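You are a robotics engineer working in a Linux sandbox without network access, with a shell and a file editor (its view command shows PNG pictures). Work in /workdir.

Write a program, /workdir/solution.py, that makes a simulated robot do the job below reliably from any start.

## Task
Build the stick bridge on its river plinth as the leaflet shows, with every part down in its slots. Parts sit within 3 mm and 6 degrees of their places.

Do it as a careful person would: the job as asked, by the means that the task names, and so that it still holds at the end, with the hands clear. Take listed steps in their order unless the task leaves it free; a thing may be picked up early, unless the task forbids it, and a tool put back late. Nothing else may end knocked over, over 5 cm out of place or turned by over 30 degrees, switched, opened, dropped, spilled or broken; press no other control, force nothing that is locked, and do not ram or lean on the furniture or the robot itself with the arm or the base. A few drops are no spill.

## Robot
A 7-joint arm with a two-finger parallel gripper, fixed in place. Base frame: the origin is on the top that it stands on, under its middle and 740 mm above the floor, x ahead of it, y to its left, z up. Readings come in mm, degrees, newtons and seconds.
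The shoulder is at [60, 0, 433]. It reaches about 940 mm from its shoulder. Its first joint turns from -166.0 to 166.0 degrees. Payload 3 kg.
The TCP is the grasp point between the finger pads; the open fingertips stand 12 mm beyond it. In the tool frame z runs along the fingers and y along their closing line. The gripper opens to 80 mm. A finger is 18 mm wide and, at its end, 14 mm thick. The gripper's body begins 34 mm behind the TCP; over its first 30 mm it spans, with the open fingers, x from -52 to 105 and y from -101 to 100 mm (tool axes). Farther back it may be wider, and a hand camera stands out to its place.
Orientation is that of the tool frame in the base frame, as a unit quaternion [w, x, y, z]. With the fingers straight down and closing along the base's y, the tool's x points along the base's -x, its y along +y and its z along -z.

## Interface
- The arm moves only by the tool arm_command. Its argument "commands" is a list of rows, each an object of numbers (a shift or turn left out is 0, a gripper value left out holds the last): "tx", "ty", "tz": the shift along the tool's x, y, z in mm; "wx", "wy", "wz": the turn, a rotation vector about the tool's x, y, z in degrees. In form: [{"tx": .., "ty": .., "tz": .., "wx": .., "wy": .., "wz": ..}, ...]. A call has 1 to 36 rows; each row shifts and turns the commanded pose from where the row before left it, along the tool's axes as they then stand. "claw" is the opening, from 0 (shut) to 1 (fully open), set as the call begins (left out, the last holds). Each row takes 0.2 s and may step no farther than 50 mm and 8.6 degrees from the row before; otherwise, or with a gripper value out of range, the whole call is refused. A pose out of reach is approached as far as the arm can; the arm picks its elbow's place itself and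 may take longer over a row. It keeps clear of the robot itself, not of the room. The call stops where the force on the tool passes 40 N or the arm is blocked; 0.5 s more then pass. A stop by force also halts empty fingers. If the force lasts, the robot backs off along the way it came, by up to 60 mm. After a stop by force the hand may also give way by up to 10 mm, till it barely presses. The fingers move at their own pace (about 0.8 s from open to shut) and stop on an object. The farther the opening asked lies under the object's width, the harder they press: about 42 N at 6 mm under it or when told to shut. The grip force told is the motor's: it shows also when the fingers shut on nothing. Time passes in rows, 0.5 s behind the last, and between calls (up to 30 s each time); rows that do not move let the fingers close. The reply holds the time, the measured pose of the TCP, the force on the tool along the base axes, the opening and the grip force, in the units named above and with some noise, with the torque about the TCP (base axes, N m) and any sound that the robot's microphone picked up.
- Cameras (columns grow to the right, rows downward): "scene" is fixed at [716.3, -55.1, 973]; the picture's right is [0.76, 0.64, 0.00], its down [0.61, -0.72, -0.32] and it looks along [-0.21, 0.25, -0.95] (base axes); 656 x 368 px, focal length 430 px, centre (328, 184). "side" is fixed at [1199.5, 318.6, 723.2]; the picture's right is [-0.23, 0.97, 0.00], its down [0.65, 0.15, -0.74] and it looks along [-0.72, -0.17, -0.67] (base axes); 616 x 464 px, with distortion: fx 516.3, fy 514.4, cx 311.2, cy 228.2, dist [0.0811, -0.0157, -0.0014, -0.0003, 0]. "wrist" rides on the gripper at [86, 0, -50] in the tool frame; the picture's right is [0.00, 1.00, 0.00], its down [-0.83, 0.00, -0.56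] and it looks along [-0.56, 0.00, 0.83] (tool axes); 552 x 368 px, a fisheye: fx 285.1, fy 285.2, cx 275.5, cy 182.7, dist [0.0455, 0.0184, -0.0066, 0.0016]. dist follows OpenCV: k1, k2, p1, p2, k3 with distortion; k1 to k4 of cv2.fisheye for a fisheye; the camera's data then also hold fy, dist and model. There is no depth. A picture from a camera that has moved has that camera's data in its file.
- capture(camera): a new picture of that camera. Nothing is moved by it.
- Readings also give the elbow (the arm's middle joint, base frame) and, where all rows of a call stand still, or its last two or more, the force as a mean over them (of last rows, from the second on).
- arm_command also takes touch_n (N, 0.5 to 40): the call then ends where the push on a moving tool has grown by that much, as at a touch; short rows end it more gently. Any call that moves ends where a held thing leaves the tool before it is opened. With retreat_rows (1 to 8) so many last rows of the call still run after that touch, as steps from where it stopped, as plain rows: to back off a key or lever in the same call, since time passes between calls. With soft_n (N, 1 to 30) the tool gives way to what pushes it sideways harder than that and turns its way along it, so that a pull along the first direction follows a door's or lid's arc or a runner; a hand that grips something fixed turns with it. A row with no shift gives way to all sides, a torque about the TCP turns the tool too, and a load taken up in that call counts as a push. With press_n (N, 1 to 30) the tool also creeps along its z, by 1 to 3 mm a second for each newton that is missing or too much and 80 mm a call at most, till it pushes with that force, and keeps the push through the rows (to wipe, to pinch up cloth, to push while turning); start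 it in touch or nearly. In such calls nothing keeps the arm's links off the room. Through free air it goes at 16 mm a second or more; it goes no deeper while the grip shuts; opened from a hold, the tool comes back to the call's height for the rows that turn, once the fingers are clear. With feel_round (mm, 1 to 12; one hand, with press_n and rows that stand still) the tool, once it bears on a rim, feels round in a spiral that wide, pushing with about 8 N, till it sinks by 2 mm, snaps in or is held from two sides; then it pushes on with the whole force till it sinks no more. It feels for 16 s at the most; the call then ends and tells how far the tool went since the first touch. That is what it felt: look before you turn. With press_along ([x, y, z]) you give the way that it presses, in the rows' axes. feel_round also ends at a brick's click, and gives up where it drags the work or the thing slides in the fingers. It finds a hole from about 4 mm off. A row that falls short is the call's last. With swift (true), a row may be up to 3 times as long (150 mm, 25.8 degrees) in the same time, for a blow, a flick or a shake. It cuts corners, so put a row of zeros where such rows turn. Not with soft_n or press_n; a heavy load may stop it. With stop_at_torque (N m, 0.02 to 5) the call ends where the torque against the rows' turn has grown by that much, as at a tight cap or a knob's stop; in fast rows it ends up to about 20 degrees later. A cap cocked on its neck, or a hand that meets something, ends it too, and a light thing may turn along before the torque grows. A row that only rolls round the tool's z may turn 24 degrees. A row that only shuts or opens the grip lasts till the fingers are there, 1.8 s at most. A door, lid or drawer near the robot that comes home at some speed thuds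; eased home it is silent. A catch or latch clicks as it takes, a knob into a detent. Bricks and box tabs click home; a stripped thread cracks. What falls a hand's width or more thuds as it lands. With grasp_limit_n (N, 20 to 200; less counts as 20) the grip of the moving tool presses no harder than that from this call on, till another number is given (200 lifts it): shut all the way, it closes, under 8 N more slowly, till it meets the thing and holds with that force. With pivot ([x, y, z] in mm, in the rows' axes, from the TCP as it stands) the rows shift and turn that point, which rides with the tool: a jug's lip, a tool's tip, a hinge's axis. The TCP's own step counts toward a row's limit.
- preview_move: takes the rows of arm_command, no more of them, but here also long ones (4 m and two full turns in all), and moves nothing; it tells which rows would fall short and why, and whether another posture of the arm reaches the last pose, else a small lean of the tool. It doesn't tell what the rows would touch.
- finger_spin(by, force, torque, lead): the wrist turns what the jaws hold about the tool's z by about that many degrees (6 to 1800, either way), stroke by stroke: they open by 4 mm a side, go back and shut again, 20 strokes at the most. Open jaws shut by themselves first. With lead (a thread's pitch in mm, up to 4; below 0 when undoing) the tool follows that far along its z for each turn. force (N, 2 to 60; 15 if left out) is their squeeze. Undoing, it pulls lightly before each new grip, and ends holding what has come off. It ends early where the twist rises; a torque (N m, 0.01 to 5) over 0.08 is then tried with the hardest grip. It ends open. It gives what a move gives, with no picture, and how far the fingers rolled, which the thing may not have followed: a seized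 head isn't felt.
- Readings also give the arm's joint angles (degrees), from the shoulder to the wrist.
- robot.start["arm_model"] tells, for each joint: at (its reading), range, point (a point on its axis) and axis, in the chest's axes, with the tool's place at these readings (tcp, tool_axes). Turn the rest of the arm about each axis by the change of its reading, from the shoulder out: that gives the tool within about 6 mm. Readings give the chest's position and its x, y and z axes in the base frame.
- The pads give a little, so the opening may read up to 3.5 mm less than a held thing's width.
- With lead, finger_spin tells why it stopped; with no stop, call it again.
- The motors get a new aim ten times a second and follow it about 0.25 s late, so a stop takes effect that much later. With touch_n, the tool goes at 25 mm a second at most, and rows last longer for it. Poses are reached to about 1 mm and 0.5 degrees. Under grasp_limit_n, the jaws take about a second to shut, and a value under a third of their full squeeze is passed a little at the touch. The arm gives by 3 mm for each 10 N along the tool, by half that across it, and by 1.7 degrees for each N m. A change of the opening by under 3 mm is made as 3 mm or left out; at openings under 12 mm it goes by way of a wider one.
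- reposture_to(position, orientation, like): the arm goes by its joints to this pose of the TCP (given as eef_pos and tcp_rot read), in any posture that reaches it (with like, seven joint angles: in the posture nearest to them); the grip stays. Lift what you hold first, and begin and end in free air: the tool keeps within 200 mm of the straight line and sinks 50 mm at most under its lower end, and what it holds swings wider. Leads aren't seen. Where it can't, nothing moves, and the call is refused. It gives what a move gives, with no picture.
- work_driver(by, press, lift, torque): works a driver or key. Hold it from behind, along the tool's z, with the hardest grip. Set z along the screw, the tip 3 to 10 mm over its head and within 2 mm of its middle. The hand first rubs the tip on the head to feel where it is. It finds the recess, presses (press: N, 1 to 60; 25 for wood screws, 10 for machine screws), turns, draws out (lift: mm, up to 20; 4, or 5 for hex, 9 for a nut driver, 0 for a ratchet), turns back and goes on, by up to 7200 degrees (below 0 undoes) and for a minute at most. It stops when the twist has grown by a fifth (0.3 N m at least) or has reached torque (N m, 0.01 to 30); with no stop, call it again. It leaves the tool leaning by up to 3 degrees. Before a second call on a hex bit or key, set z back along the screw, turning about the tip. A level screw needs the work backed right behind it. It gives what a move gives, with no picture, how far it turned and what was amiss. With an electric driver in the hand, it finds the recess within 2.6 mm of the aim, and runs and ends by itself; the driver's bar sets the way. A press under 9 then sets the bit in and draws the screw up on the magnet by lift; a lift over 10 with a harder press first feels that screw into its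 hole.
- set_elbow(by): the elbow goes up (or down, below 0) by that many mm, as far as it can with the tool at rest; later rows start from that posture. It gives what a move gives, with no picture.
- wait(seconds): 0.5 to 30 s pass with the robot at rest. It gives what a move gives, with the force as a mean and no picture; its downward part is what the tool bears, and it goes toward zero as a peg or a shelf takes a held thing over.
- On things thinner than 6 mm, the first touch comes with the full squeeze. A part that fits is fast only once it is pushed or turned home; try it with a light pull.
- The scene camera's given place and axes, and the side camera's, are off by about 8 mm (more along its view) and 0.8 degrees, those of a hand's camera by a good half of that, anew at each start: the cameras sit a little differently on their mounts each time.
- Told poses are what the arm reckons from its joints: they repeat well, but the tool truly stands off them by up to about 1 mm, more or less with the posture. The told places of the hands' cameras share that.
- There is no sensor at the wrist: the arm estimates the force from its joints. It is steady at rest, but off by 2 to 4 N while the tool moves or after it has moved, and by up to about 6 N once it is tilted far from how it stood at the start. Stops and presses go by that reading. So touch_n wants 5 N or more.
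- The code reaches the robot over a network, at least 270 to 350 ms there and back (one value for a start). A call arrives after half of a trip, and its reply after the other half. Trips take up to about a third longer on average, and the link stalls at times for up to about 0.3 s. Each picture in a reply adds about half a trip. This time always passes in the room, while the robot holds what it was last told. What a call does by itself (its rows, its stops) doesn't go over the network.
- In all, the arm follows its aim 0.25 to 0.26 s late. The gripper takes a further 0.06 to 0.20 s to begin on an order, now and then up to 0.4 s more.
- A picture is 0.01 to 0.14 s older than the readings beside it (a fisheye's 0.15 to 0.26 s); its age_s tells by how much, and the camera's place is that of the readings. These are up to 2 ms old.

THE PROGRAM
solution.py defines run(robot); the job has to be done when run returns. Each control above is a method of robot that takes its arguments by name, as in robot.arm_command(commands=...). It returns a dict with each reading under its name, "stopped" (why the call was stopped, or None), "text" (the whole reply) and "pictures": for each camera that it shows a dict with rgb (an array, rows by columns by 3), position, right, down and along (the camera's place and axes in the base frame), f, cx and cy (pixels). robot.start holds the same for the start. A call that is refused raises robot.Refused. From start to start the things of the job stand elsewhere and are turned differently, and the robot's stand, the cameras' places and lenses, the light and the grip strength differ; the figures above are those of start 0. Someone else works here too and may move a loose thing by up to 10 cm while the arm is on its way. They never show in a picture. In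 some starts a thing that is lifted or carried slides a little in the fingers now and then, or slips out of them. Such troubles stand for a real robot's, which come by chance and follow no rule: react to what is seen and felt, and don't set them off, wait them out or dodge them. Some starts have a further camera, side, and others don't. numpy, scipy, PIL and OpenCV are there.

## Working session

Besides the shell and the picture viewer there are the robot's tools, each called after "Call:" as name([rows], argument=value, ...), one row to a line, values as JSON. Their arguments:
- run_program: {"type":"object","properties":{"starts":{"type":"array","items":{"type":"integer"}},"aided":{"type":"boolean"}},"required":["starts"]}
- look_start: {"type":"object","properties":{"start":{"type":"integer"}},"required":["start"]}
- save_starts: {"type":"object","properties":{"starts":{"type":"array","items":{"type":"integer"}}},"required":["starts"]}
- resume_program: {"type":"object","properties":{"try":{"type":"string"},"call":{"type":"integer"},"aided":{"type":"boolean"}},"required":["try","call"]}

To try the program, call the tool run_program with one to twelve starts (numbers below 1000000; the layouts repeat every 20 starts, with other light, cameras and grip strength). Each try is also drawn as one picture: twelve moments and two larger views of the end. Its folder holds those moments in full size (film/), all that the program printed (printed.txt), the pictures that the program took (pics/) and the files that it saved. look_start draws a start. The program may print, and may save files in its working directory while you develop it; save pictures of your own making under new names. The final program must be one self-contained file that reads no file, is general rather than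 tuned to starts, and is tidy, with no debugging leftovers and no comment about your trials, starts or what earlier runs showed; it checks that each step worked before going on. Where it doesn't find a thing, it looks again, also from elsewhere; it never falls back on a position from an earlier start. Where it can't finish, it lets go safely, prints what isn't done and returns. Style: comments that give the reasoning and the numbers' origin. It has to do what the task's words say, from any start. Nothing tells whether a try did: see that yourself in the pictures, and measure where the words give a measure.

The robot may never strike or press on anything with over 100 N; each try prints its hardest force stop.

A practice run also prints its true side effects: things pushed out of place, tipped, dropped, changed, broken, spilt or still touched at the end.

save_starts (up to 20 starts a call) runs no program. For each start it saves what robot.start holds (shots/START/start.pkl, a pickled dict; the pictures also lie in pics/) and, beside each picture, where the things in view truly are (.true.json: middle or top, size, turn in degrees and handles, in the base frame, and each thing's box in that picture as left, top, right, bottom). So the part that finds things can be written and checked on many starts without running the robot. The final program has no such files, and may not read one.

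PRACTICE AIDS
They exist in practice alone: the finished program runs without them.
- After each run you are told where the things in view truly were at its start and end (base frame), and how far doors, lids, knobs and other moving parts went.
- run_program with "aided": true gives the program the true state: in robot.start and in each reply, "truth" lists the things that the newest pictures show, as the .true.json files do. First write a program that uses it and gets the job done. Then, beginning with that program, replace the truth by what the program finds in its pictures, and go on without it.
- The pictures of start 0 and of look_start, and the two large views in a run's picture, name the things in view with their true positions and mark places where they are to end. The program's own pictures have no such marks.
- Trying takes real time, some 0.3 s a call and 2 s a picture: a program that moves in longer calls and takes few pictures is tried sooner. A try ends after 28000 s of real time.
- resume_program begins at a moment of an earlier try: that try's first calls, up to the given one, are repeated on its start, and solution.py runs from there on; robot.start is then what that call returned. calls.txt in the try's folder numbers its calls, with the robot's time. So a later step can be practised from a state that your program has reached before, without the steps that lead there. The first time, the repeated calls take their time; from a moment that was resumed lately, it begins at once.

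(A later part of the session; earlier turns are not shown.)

Call:
run_program(starts=[500,501,502,503,506,509,510,511,513,514,515,519])

```text
start 500: the program ran to its end; ended at 588 s after 307 calls; force stops 0; side effects: none; picture: runs/042_start500/film.png
truly, at the start (base frame, mm): bridge pier middle [489.0, 77.0, 39.0], turned 135.0 degrees; bridge pier middle [573.0, 162.0, 39.0], turned 135.0 degrees; bridge pier middle [658.0, 247.0, 39.0], turned 135.0 degrees; road deck middle [718.0, 325.0, 31.0], turned 135.0 degrees; road deck middle [617.0, 427.0, 31.0], turned 135.0 degrees; side truss middle [358.0, 74.0, 57.0], turned 135.0 degrees; side truss middle [312.0, 28.0, 57.0], turned 135.0 degrees; cross tie middle [766.0, 383.0, 26.0], turned 45.0 degrees; cross tie middle [674.0, 474.0, 26.0], turned 45.0 degrees; cross tie middle [755.0, 464.0, 26.0], turned 45.0 degrees; river plinth middle [482.0, 254.0, 25.0], turned 45.0 degrees; red craft board middle [513.0, 222.0, 18.0], turned 45.0 degrees; stick bridge leaflet middle [253.0, 444.0, 133.0], turned 42.0 degrees
truly, at the end (base frame, mm): bridge pier middle [401.0, 173.0, 43.0], turned -135.0 degrees; bridge pier middle [482.0, 253.0, 43.0], turned -135.0 degrees; bridge pier middle [563.0, 334.0, 43.0], turned -135.0 degrees; road deck middle [523.0, 295.0, 57.0], turned 45.0 degrees; road deck middle [441.0, 214.0, 57.0], turned 45.0 degrees; side truss middle [458.0, 276.0, 83.0], turned 45.0 degrees; side truss middle [505.0, 230.0, 83.0], turned -135.0 degrees; cross tie middle [441.0, 213.0, 114.0], turned 45.0 degrees; cross tie middle [482.0, 253.0, 114.0], turned 46.0 degrees; cross tie middle [522.0, 294.0, 114.0], turned 45.0 degrees; river plinth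 middle [482.0, 253.0, 25.0], turned 45.0 degrees; red craft board middle [513.0, 222.0, 18.0], turned 45.0 degrees; stick bridge leaflet middle [253.0, 444.0, 133.0], turned 42.0 degrees
Once more: the pier at (563, 334, 65) slipped out of the fingers
The bridge is built: all parts are down in their slots.

start 501: the program ran to its end; ended at 613 s after 311 calls; force stops 0; side effects: none; picture: runs/042_start501/film.png
truly, at the start (base frame, mm): bridge pier middle [466.0, 453.0, 39.0], turned -45.0 degrees; bridge pier middle [381.0, 368.0, 39.0], turned -45.0 degrees; bridge pier middle [296.0, 283.0, 39.0], turned -45.0 degrees; road deck middle [236.0, 205.0, 31.0], turned -45.0 degrees; road deck middle [338.0, 103.0, 31.0], turned -45.0 degrees; side truss middle [597.0, 457.0, 57.0], turned -45.0 degrees; side truss middle [643.0, 503.0, 57.0], turned -45.0 degrees; cross tie middle [189.0, 148.0, 26.0], turned -135.0 degrees; cross tie middle [281.0, 56.0, 26.0], turned -135.0 degrees; cross tie middle [199.0, 66.0, 26.0], turned -135.0 degrees; red craft board middle [441.0, 308.0, 18.0], turned -135.0 degrees; river plinth middle [473.0, 276.0, 25.0], turned -135.0 degrees
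truly, at the end (base frame, mm): bridge pier middle [554.0, 357.0, 43.0], turned 45.0 degrees; bridge pier middle [473.0, 276.0, 43.0], turned 45.0 degrees; bridge pier middle [392.0, 195.0, 43.0], turned 45.0 degrees; road deck middle [433.0, 236.0, 57.0], turned 45.0 degrees; road deck middle [514.0, 317.0, 57.0], turned -135.0 degrees; side truss middle [497.0, 254.0, 83.0], turned -135.0 degrees; side truss middle [450.0, 300.0, 83.0], turned -135.0 degrees; cross tie middle [513.0, 317.0, 114.0], turned -135.0 degrees; cross tie middle [473.0, 277.0, 114.0], turned -135.0 degrees; cross tie middle [432.0, 236.0, 114.0], turned -134.0 degrees; river plinth middle [473.0, 276.0, 25.0], turned -135.0 degrees; red craft board middle [441.0, 308.0, 18.0], turned -135.0 degrees; stick bridge leaflet middle [761.0, 169.0, 133.0], turned -132.0 degrees
Once more: moved: tie at (280, 55, 18)
The bridge is built: all parts are down in their slots.

start 502: the program ran to its end; ended at 483 s after 259 calls; force stops 0; side effects: none; picture: runs/042_start502/film.png
truly, at the start (base frame, mm): bridge pier middle [489.0, 77.0, 39.0], turned 135.0 degrees; bridge pier middle [573.0, 162.0, 39.0], turned 135.0 degrees; bridge pier middle [658.0, 247.0, 39.0], turned 135.0 degrees; road deck middle [718.0, 325.0, 31.0], turned 135.0 degrees; road deck middle [617.0, 427.0, 31.0], turned 135.0 degrees; side truss middle [358.0, 74.0, 57.0], turned 135.0 degrees; side truss middle [312.0, 28.0, 57.0], turned 135.0 degrees; cross tie middle [766.0, 383.0, 26.0], turned 45.0 degrees; cross tie middle [674.0, 475.0, 26.0], turned 45.0 degrees; cross tie middle [755.0, 464.0, 26.0], turned 45.0 degrees; stick bridge leaflet middle [324.0, 446.0, 133.0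], turned 46.0 degrees; river plinth middle [481.0, 254.0, 25.0], turned 45.0 degrees; red craft board middle [513.0, 222.0, 18.0], turned 45.0 degrees
truly, at the end (base frame, mm): bridge pier middle [401.0, 174.0, 43.0], turned -135.0 degrees; bridge pier middle [481.0, 254.0, 43.0], turned -135.0 degrees; bridge pier middle [562.0, 335.0, 43.0], turned -135.0 degrees; road deck middle [522.0, 295.0, 57.0], turned 45.0 degrees; road deck middle [441.0, 214.0, 57.0], turned 45.0 degrees; side truss middle [457.0, 277.0, 83.0], turned 45.0 degrees; side truss middle [505.0, 231.0, 83.0], turned -135.0 degrees; cross tie middle [441.0, 214.0, 114.0], turned 45.0 degrees; cross tie middle [481.0, 254.0, 114.0], turned 45.0 degrees; cross tie middle [521.0, 295.0, 114.0], turned 45.0 degrees; river plinth middle [482.0, 254.0, 25.0], turned 45.0 degrees; red craft board middle [513.0, 222.0, 18.0], turned 45.0 degrees; stick bridge leaflet middle [324.0, 446.0, 133.0], turned 46.0 degrees
The bridge is built: all parts are down in their slots.

start 503: the program ran to its end; ended at 509 s after 265 calls; force stops 0; side effects: none; picture: runs/042_start503/film.png
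truly, at the start (base frame, mm): bridge pier middle [466.0, 453.0, 39.0], turned -45.0 degrees; bridge pier middle [381.0, 368.0, 39.0], turned -45.0 degrees; bridge pier middle [296.0, 283.0, 39.0], turned -45.0 degrees; road deck middle [236.0, 205.0, 31.0], turned -45.0 degrees; road deck middle [338.0, 103.0, 31.0], turned -45.0 degrees; side truss middle [597.0, 457.0, 57.0], turned -45.0 degrees; side truss middle [643.0, 503.0, 57.0], turned -45.0 degrees; cross tie middle [189.0, 148.0, 26.0], turned -135.0 degrees; cross tie middle [281.0, 56.0, 26.0], turned -135.0 degrees; cross tie middle [199.0, 66.0, 26.0], turned -135.0 degrees; stick bridge leaflet middle [727.0, 155.0, 133.0], turned -140.0 degrees
truly, at the end (base frame, mm): bridge pier middle [555.0, 357.0, 43.0], turned 45.0 degrees; bridge pier middle [474.0, 276.0, 43.0], turned 45.0 degrees; bridge pier middle [394.0, 195.0, 43.0], turned 45.0 degrees; road deck middle [433.0, 236.0, 57.0], turned 45.0 degrees; road deck middle [515.0, 317.0, 57.0], turned -135.0 degrees; side truss middle [497.0, 253.0, 83.0], turned -135.0 degrees; side truss middle [451.0, 299.0, 83.0], turned -135.0 degrees; cross tie middle [514.0, 317.0, 114.0], turned -135.0 degrees; cross tie middle [474.0, 276.0, 114.0], turned -134.0 degrees; cross tie middle [434.0, 236.0, 114.0], turned -135.0 degrees; river plinth middle [474.0, 276.0, 25.0], turned -135.0 degrees; red craft board middle [441.0, 308.0, 18.0], turned -135.0 degrees; stick bridge leaflet middle [727.0, 155.0, 133.0], turned -140.0 degrees
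The bridge is built: all parts are down in their slots.

start 506: the program ran to its end; ended at 516 s after 263 calls; force stops 0; side effects: none; picture: runs/042_start506/film.png
truly, at the start (base frame, mm): bridge pier middle [400.0, -241.0, 39.0], turned 90.0 degrees; bridge pier middle [520.0, -241.0, 39.0], turned 90.0 degrees; bridge pier middle [640.0, -241.0, 39.0], turned 90.0 degrees; road deck middle [738.0, -228.0, 31.0], turned 90.0 degrees; road deck middle [738.0, -84.0, 31.0], turned 90.0 degrees; side truss middle [305.0, -151.0, 57.0], turned 90.0 degrees; side truss middle [240.0, -151.0, 57.0], turned 90.0 degrees; cross tie middle [812.0, -221.0, 26.0], turned 0.0 degrees; cross tie middle [812.0, -91.0, 26.0], turned 0.0 degrees; cross tie middle [862.0, -156.0, 26.0], turned 0.0 degrees; river plinth middle [520.0, -111.0, 25.0], turned 0.0 degrees; red craft board middle [520.0, -156.0, 18.0], turned 0.0 degrees; stick bridge leaflet middle [562.0, 194.0, 133.0], turned 7.0 degrees
truly, at the end (base frame, mm): bridge pier middle [407.0, -112.0, 43.0], turned -180.0 degrees; bridge pier middle [521.0, -112.0, 43.0], turned -180.0 degrees; bridge pier middle [634.0, -112.0, 43.0], turned -180.0 degrees; road deck middle [578.0, -112.0, 57.0], turned 0.0 degrees; road deck middle [464.0, -112.0, 57.0], turned 0.0 degrees; side truss middle [521.0, -79.0, 83.0], turned 0.0 degrees; side truss middle [521.0, -145.0, 83.0], turned -180.0 degrees; cross tie middle [464.0, -112.0, 114.0], turned 0.0 degrees; cross tie middle [521.0, -112.0, 114.0], turned 0.0 degrees; cross tie middle [579.0, -112.0, 114.0], turned 0.0 degrees; river plinth middle [520.0, -112.0, 25.0], turned 0.0 degrees; red craft board middle [520.0,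 -156.0, 18.0], turned 0.0 degrees; stick bridge leaflet middle [562.0, 194.0, 133.0], turned 7.0 degrees
The bridge is built: all parts are down in their slots.

start 509: the program ran to its end; ended at 518 s after 266 calls; force stops 0; side effects: none; picture: runs/042_start509/film.png
truly, at the start (base frame, mm): bridge pier middle [391.0, 300.0, 39.0], turned 180.0 degrees; bridge pier middle [391.0, 420.0, 39.0], turned 180.0 degrees; bridge pier middle [391.0, 540.0, 39.0], turned 180.0 degrees; road deck middle [378.0, 638.0, 31.0], turned 180.0 degrees; road deck middle [234.0, 638.0, 31.0], turned 180.0 degrees; side truss middle [301.0, 205.0, 57.0], turned 180.0 degrees; side truss middle [301.0, 140.0, 57.0], turned 180.0 degrees; cross tie middle [371.0, 712.0, 26.0], turned 90.0 degrees; cross tie middle [241.0, 712.0, 26.0], turned 90.0 degrees; cross tie middle [306.0, 762.0, 26.0], turned 90.0 degrees; river plinth middle [261.0, 420.0, 25.0], turned 90.0 degrees; red craft board middle [306.0, 420.0, 18.0], turned 90.0 degrees; stick bridge leaflet middle [-5.0, 470.0, 133.0], turned 83.0 degrees
truly, at the end (base frame, mm): bridge pier middle [262.0, 306.0, 43.0], turned -90.0 degrees; bridge pier middle [262.0, 420.0, 43.0], turned -90.0 degrees; bridge pier middle [261.0, 535.0, 43.0], turned -90.0 degrees; road deck middle [262.0, 478.0, 57.0], turned 90.0 degrees; road deck middle [262.0, 363.0, 57.0], turned 91.0 degrees; side truss middle [229.0, 420.0, 83.0], turned -90.0 degrees; side truss middle [295.0, 421.0, 83.0], turned -90.0 degrees; cross tie middle [262.0, 364.0, 114.0], turned 90.0 degrees; cross tie middle [262.0, 421.0, 114.0], turned 90.0 degrees; cross tie middle [261.0, 478.0, 114.0], turned 90.0 degrees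; river plinth middle [262.0, 420.0, 25.0], turned 90.0 degrees; red craft board middle [306.0, 420.0, 18.0], turned 90.0 degrees; stick bridge leaflet middle [-5.0, 470.0, 133.0], turned 83.0 degrees
The bridge is built: all parts are down in their slots.

start 510: the program ran to its end; ended at 516 s after 279 calls; force stops 0; side effects: none; picture: runs/042_start510/film.png
truly, at the start (base frame, mm): bridge pier middle [466.0, 453.0, 39.0], turned -45.0 degrees; bridge pier middle [381.0, 368.0, 39.0], turned -45.0 degrees; bridge pier middle [296.0, 283.0, 39.0], turned -45.0 degrees; road deck middle [236.0, 205.0, 31.0], turned -45.0 degrees; road deck middle [338.0, 103.0, 31.0], turned -45.0 degrees; side truss middle [597.0, 457.0, 57.0], turned -45.0 degrees; side truss middle [643.0, 503.0, 57.0], turned -45.0 degrees; cross tie middle [189.0, 148.0, 26.0], turned -135.0 degrees; cross tie middle [281.0, 56.0, 26.0], turned -135.0 degrees; cross tie middle [199.0, 66.0, 26.0], turned -135.0 degrees; river plinth middle [473.0, 276.0, 25.0], turned -135.0 degrees; red craft board middle [441.0, 308.0, 18.0], turned -135.0 degrees; stick bridge leaflet middle [733.0, 137.0, 133.0], turned -147.0 degrees
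truly, at the end (base frame, mm): bridge pier middle [554.0, 358.0, 43.0], turned 45.0 degrees; bridge pier middle [474.0, 277.0, 43.0], turned 45.0 degrees; bridge pier middle [393.0, 195.0, 43.0], turned 45.0 degrees; road deck middle [434.0, 237.0, 57.0], turned 45.0 degrees; road deck middle [514.0, 317.0, 57.0], turned -135.0 degrees; side truss middle [497.0, 254.0, 83.0], turned -135.0 degrees; side truss middle [451.0, 300.0, 83.0], turned -135.0 degrees; cross tie middle [514.0, 317.0, 114.0], turned -135.0 degrees; cross tie middle [474.0, 277.0, 114.0], turned -135.0 degrees; cross tie middle [434.0, 236.0, 114.0], turned -135.0 degrees; river plinth middle [474.0, 276.0, 25.0], turned -135.0 degrees; red craft board middle [441.0, 308.0, 18.0], turned -135.0 degrees; stick bridge leaflet middle [733.0, 137.0, 133.0], turned -147.0 degrees
The bridge is built: all parts are down in their slots.

start 511: the program ran to its end; ended at 500 s after 274 calls; force stops 0; side effects: none; picture: runs/042_start511/film.png
truly, at the start (base frame, mm): bridge pier middle [441.0, 300.0, 39.0], turned 180.0 degrees; bridge pier middle [441.0, 420.0, 39.0], turned 180.0 degrees; bridge pier middle [441.0, 540.0, 39.0], turned 180.0 degrees; road deck middle [428.0, 638.0, 31.0], turned 180.0 degrees; road deck middle [284.0, 638.0, 31.0], turned 180.0 degrees; side truss middle [351.0, 205.0, 57.0], turned 180.0 degrees; side truss middle [351.0, 140.0, 57.0], turned 180.0 degrees; cross tie middle [421.0, 712.0, 26.0], turned 90.0 degrees; cross tie middle [291.0, 712.0, 26.0], turned 90.0 degrees; cross tie middle [356.0, 762.0, 26.0], turned 90.0 degrees; stick bridge leaflet middle [33.0, 508.0, 133.0], turned 91.0 degrees; river plinth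 middle [311.0, 420.0, 25.0], turned 90.0 degrees; red craft board middle [356.0, 420.0, 18.0], turned 90.0 degrees
truly, at the end (base frame, mm): bridge pier middle [312.0, 307.0, 43.0], turned -90.0 degrees; bridge pier middle [312.0, 420.0, 43.0], turned -90.0 degrees; bridge pier middle [312.0, 535.0, 43.0], turned -90.0 degrees; road deck middle [311.0, 478.0, 57.0], turned 90.0 degrees; road deck middle [312.0, 363.0, 57.0], turned 90.0 degrees; side truss middle [279.0, 420.0, 83.0], turned -90.0 degrees; side truss middle [345.0, 420.0, 83.0], turned -90.0 degrees; cross tie middle [312.0, 364.0, 114.0], turned 90.0 degrees; cross tie middle [312.0, 421.0, 114.0], turned 90.0 degrees; cross tie middle [311.0, 477.0, 114.0], turned 90.0 degrees; river plinth middle [312.0, 421.0, 25.0], turned 90.0 degrees; red craft board middle [356.0, 420.0, 18.0], turned 90.0 degrees; stick bridge leaflet middle [33.0, 508.0, 133.0], turned 91.0 degrees
The bridge is built: all parts are down in their slots.

start 513: the program ran to its end; ended at 521 s after 276 calls; force stops 0; side effects: none; picture: runs/042_start513/film.png
truly, at the start (base frame, mm): bridge pier middle [466.0, 453.0, 39.0], turned -45.0 degrees; bridge pier middle [381.0, 368.0, 39.0], turned -45.0 degrees; bridge pier middle [296.0, 284.0, 39.0], turned -45.0 degrees; road deck middle [236.0, 205.0, 31.0], turned -45.0 degrees; road deck middle [338.0, 103.0, 31.0], turned -45.0 degrees; side truss middle [597.0, 457.0, 57.0], turned -45.0 degrees; side truss middle [643.0, 503.0, 57.0], turned -45.0 degrees; cross tie middle [189.0, 148.0, 26.0], turned -135.0 degrees; cross tie middle [281.0, 56.0, 26.0], turned -135.0 degrees; cross tie middle [199.0, 66.0, 26.0], turned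 -135.0 degrees
truly, at the end (base frame, mm): bridge pier middle [554.0, 357.0, 43.0], turned 45.0 degrees; bridge pier middle [473.0, 276.0, 43.0], turned 45.0 degrees; bridge pier middle [392.0, 195.0, 43.0], turned 45.0 degrees; road deck middle [433.0, 236.0, 57.0], turned 45.0 degrees; road deck middle [514.0, 317.0, 57.0], turned -135.0 degrees; side truss middle [497.0, 253.0, 83.0], turned -135.0 degrees; side truss middle [449.0, 299.0, 83.0], turned -135.0 degrees; cross tie middle [514.0, 317.0, 114.0], turned -134.0 degrees; cross tie middle [473.0, 277.0, 114.0], turned -134.0 degrees; cross tie middle [433.0, 236.0, 114.0], turned -134.0 degrees; river plinth middle [473.0, 276.0, 25.0], turned -135.0 degrees; red craft board middle [441.0, 308.0, 18.0], turned -135.0 degrees; stick bridge leaflet middle [714.0, 144.0, 133.0], turned -145.0 degrees
The bridge is built: all parts are down in their slots.

start 514: the program ran to its end; ended at 583 s after 305 calls; force stops 0; side effects: none; picture: runs/042_start514/film.png
truly, at the start (base frame, mm): bridge pier middle [400.0, -241.0, 39.0], turned 90.0 degrees; bridge pier middle [520.0, -241.0, 39.0], turned 90.0 degrees; bridge pier middle [640.0, -241.0, 39.0], turned 90.0 degrees; road deck middle [738.0, -228.0, 31.0], turned 90.0 degrees; road deck middle [738.0, -84.0, 31.0], turned 90.0 degrees; side truss middle [305.0, -151.0, 57.0], turned 90.0 degrees; side truss middle [240.0, -151.0, 57.0], turned 90.0 degrees; cross tie middle [812.0, -221.0, 26.0], turned 0.0 degrees; cross tie middle [812.0, -91.0, 26.0], turned 0.0 degrees; cross tie middle [862.0, -156.0, 26.0], turned 0.0 degrees; river plinth middle [520.0, -111.0, 25.0], turned 0.0 degrees; red craft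 board middle [520.0, -156.0, 18.0], turned 0.0 degrees; stick bridge leaflet middle [484.0, 159.0, 133.0], turned -7.0 degrees
truly, at the end (base frame, mm): bridge pier middle [406.0, -111.0, 43.0], turned 180.0 degrees; bridge pier middle [520.0, -112.0, 43.0], turned 180.0 degrees; bridge pier middle [634.0, -112.0, 43.0], turned 180.0 degrees; road deck middle [578.0, -112.0, 57.0], turned 0.0 degrees; road deck middle [463.0, -111.0, 57.0], turned 0.0 degrees; side truss middle [521.0, -79.0, 83.0], turned 0.0 degrees; side truss middle [520.0, -145.0, 83.0], turned 180.0 degrees; cross tie middle [463.0, -112.0, 114.0], turned -1.0 degrees; cross tie middle [520.0, -112.0, 114.0], turned 0.0 degrees; cross tie middle [578.0, -112.0, 114.0], turned -1.0 degrees; river plinth middle [520.0, -112.0, 25.0], turned 0.0 degrees; red craft board middle [520.0, -156.0, 18.0], turned 0.0 degrees; stick bridge leaflet middle [484.0, 159.0, 133.0], turned -7.0 degrees
Once more: moved: tie at (813, -92, 19)
The bridge is built: all parts are down in their slots.

start 515: the program ran to its end; ended at 584 s after 304 calls; force stops 0; side effects: none; picture: runs/042_start515/film.png
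truly, at the start (base frame, mm): bridge pier middle [650.0, 291.0, 39.0], turned -90.0 degrees; bridge pier middle [530.0, 291.0, 39.0], turned -90.0 degrees; bridge pier middle [410.0, 291.0, 39.0], turned -90.0 degrees; road deck middle [312.0, 278.0, 31.0], turned -90.0 degrees; road deck middle [312.0, 134.0, 31.0], turned -90.0 degrees; side truss middle [745.0, 201.0, 57.0], turned -90.0 degrees; side truss middle [810.0, 201.0, 57.0], turned -90.0 degrees; cross tie middle [238.0, 271.0, 26.0], turned 180.0 degrees; cross tie middle [238.0, 141.0, 26.0], turned -180.0 degrees; cross tie middle [188.0, 206.0, 26.0], turned 180.0 degrees; river plinth middle [530.0, 161.0, 25.0], turned -180.0 degrees; red craft board middle [530.0, 206.0, 18.0], turned -180.0 degrees
truly, at the end (base frame, mm): bridge pier middle [644.0, 160.0, 43.0], turned 0.0 degrees; bridge pier middle [530.0, 161.0, 43.0], turned 0.0 degrees; bridge pier middle [416.0, 161.0, 43.0], turned 0.0 degrees; road deck middle [474.0, 161.0, 57.0], turned 180.0 degrees; road deck middle [587.0, 160.0, 57.0], turned 180.0 degrees; side truss middle [531.0, 128.0, 83.0], turned 180.0 degrees; side truss middle [531.0, 194.0, 83.0], turned 180.0 degrees; cross tie middle [531.0, 161.0, 114.0], turned -180.0 degrees; cross tie middle [588.0, 161.0, 114.0], turned -180.0 degrees; cross tie middle [474.0, 161.0, 114.0], turned -180.0 degrees; river plinth middle [530.0, 161.0, 25.0], turned 180.0 degrees; red craft board middle [530.0, 206.0, 18.0], turned -180.0 degrees; stick bridge leaflet middle [576.0, -114.0, 133.0], turned 168.0 degrees
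Once more: moved: tie at (238, 271, 18)
The bridge is built: all parts are down in their slots.

start 519: the program ran to its end; ended at 536 s after 271 calls; force stops 0; side effects: none; picture: runs/042_start519/film.png
truly, at the start (base frame, mm): bridge pier middle [489.0, 77.0, 39.0], turned 135.0 degrees; bridge pier middle [573.0, 162.0, 39.0], turned 135.0 degrees; bridge pier middle [658.0, 247.0, 39.0], turned 135.0 degrees; road deck middle [718.0, 325.0, 31.0], turned 135.0 degrees; road deck middle [617.0, 427.0, 31.0], turned 135.0 degrees; side truss middle [358.0, 74.0, 57.0], turned 135.0 degrees; side truss middle [312.0, 28.0, 57.0], turned 135.0 degrees; cross tie middle [766.0, 383.0, 26.0], turned 45.0 degrees; cross tie middle [674.0, 475.0, 26.0], turned 45.0 degrees; cross tie middle [755.0, 464.0, 26.0], turned 45.0 degrees; red craft board middle [513.0, 222.0, 18.0], turned 45.0 degrees; river plinth middle [481.0, 254.0, 25.0], turned 45.0 degrees
truly, at the end (base frame, mm): bridge pier middle [401.0, 173.0, 43.0], turned -135.0 degrees; bridge pier middle [482.0, 254.0, 43.0], turned -135.0 degrees; bridge pier middle [562.0, 335.0, 43.0], turned -135.0 degrees; road deck middle [522.0, 295.0, 57.0], turned 45.0 degrees; road deck middle [442.0, 214.0, 57.0], turned 45.0 degrees; side truss middle [458.0, 278.0, 83.0], turned 45.0 degrees; side truss middle [506.0, 231.0, 83.0], turned -135.0 degrees; cross tie middle [442.0, 214.0, 114.0], turned 45.0 degrees; cross tie middle [482.0, 255.0, 114.0], turned 45.0 degrees; cross tie middle [522.0, 295.0, 114.0], turned 45.0 degrees; river plinth middle [482.0, 254.0, 25.0], turned 45.0 degrees; red craft board middle [513.0, 222.0, 18.0], turned 45.0 degrees;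 stick bridge leaflet middle [327.0, 486.0, 133.0], turned 58.0 degrees
The bridge is built: all parts are down in their slots.
```

View /workdir/runs/042_start500/film.png

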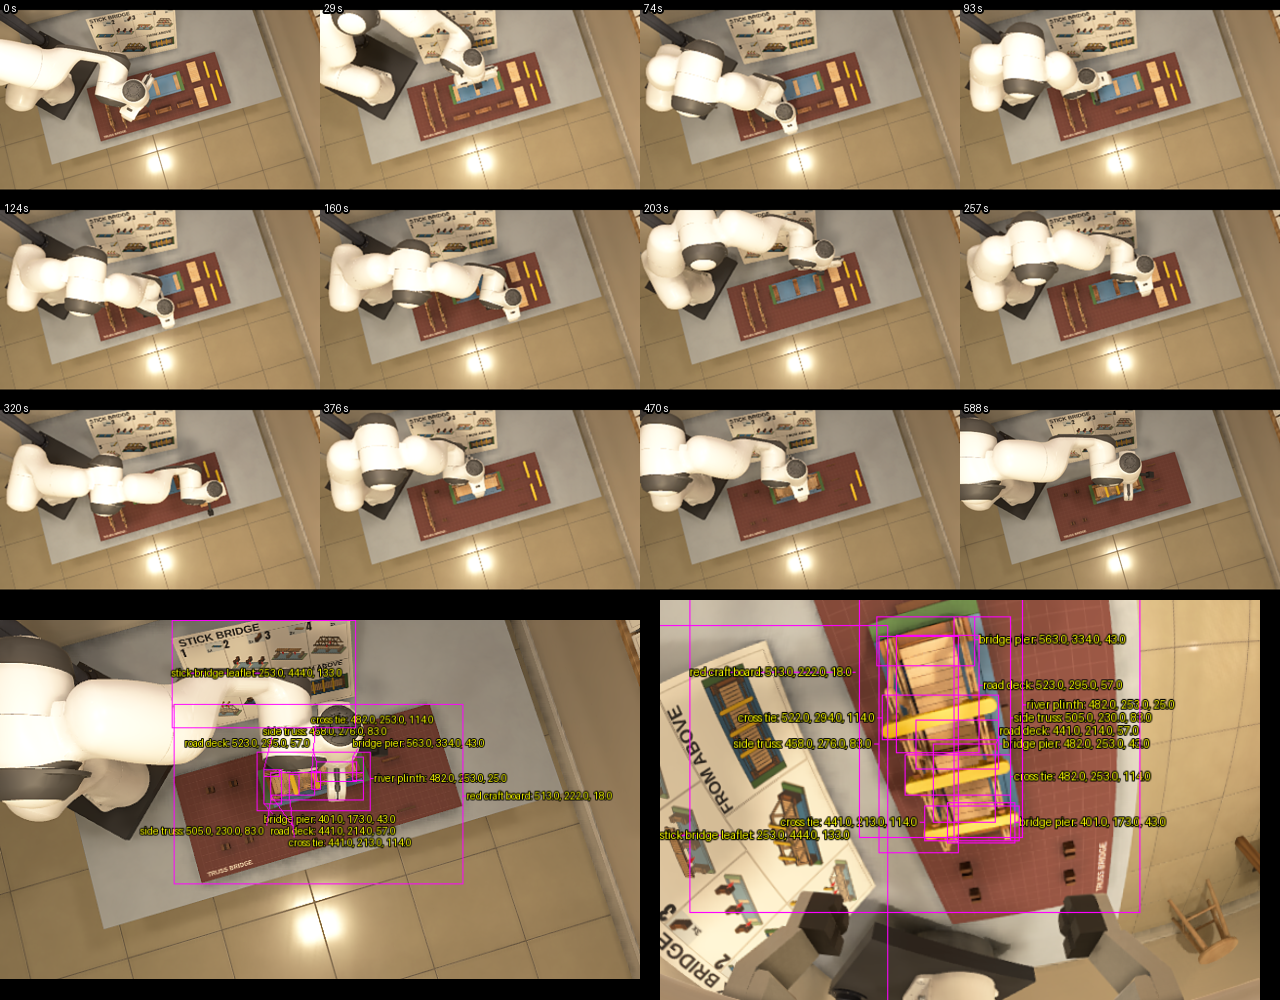

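```bash
cd /workdir; ls runs/042_start500 runs/042_start500/film | head -40; cat runs/042_start500/printed.txt; cat dev/drop.py
```

```text
runs/042_start500:
calls.txt
film
film.png
pics
printed.txt
solution.py

runs/042_start500/film:
00_0s.png
01_29s.png
02_74s.png
03_93s.png
04_124s.png
05_160s.png
06_203s.png
07_257s.png
08_320s.png
09_376s.png
10_470s.png
11_588s.png
Once more: the pier at (563, 334, 65) slipped out of the fingers
The bridge is built: all parts are down in their slots.


# ---- practice harness: lets parts fall on the way, to exercise the recovery
DROPS = dict(pier=0, deck=0, truss=2, tie=0); CANT = 0.35
_travel = Builder.travel
_rng = None
def travel(self, goal, opening=None):
    global _rng
    if _rng is None: _rng = np.random.default_rng(int(abs(self.arm.mount[0, 3]) * 1e4))
    p = self.load
    if p and DROPS[p.kind] and self.grip.final and getattr(self, '_fresh', 0) != sum(bool(s.part) for s in self.scene.slots) + 1:
        self._fresh = sum(bool(s.part) for s in self.scene.slots) + 1
        DROPS[p.kind] -= 1
        up, *over = self.arch(self.arm.tool, goal, self.load, self.held)
        self.arm.move(up)
        path, T = [], up
        for g in over:
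            path += steps(T, g, 40, 8.4); T = g
        k = int(_rng.integers(0, len(path)))
        if _rng.random() < CANT and p.kind in ('pier',):
            T = raised(path[k], 15) @ pose(turn=(_rng.choice((-1, 1)) * 33, 0, 0))
            if self.fits(T, 40, p): path = path[:k] + [raised(path[k], 15), T]; k += 2
        if k: self.arm.move(*path[:k])
        self.arm.move(*(path[k:k + 3] or [self.arm.tool]), opening=self.grip.width + 25)
        self.arm.move(raised(self.arm.tool, 40))
        self.arm.set_opening(0)
        self.check_load()
    return _travel(self, goal, opening)
Builder.travel = travel
_work = Builder.work_on
def work_on(self, slot):
    if not any(DROPS.values()) and slot.kind not in KINDS: raise Stuck('harness done')
    return _work(self, slot)
KINDS = [k for k in DROPS if DROPS[k]]
Builder.work_on = work_on
```

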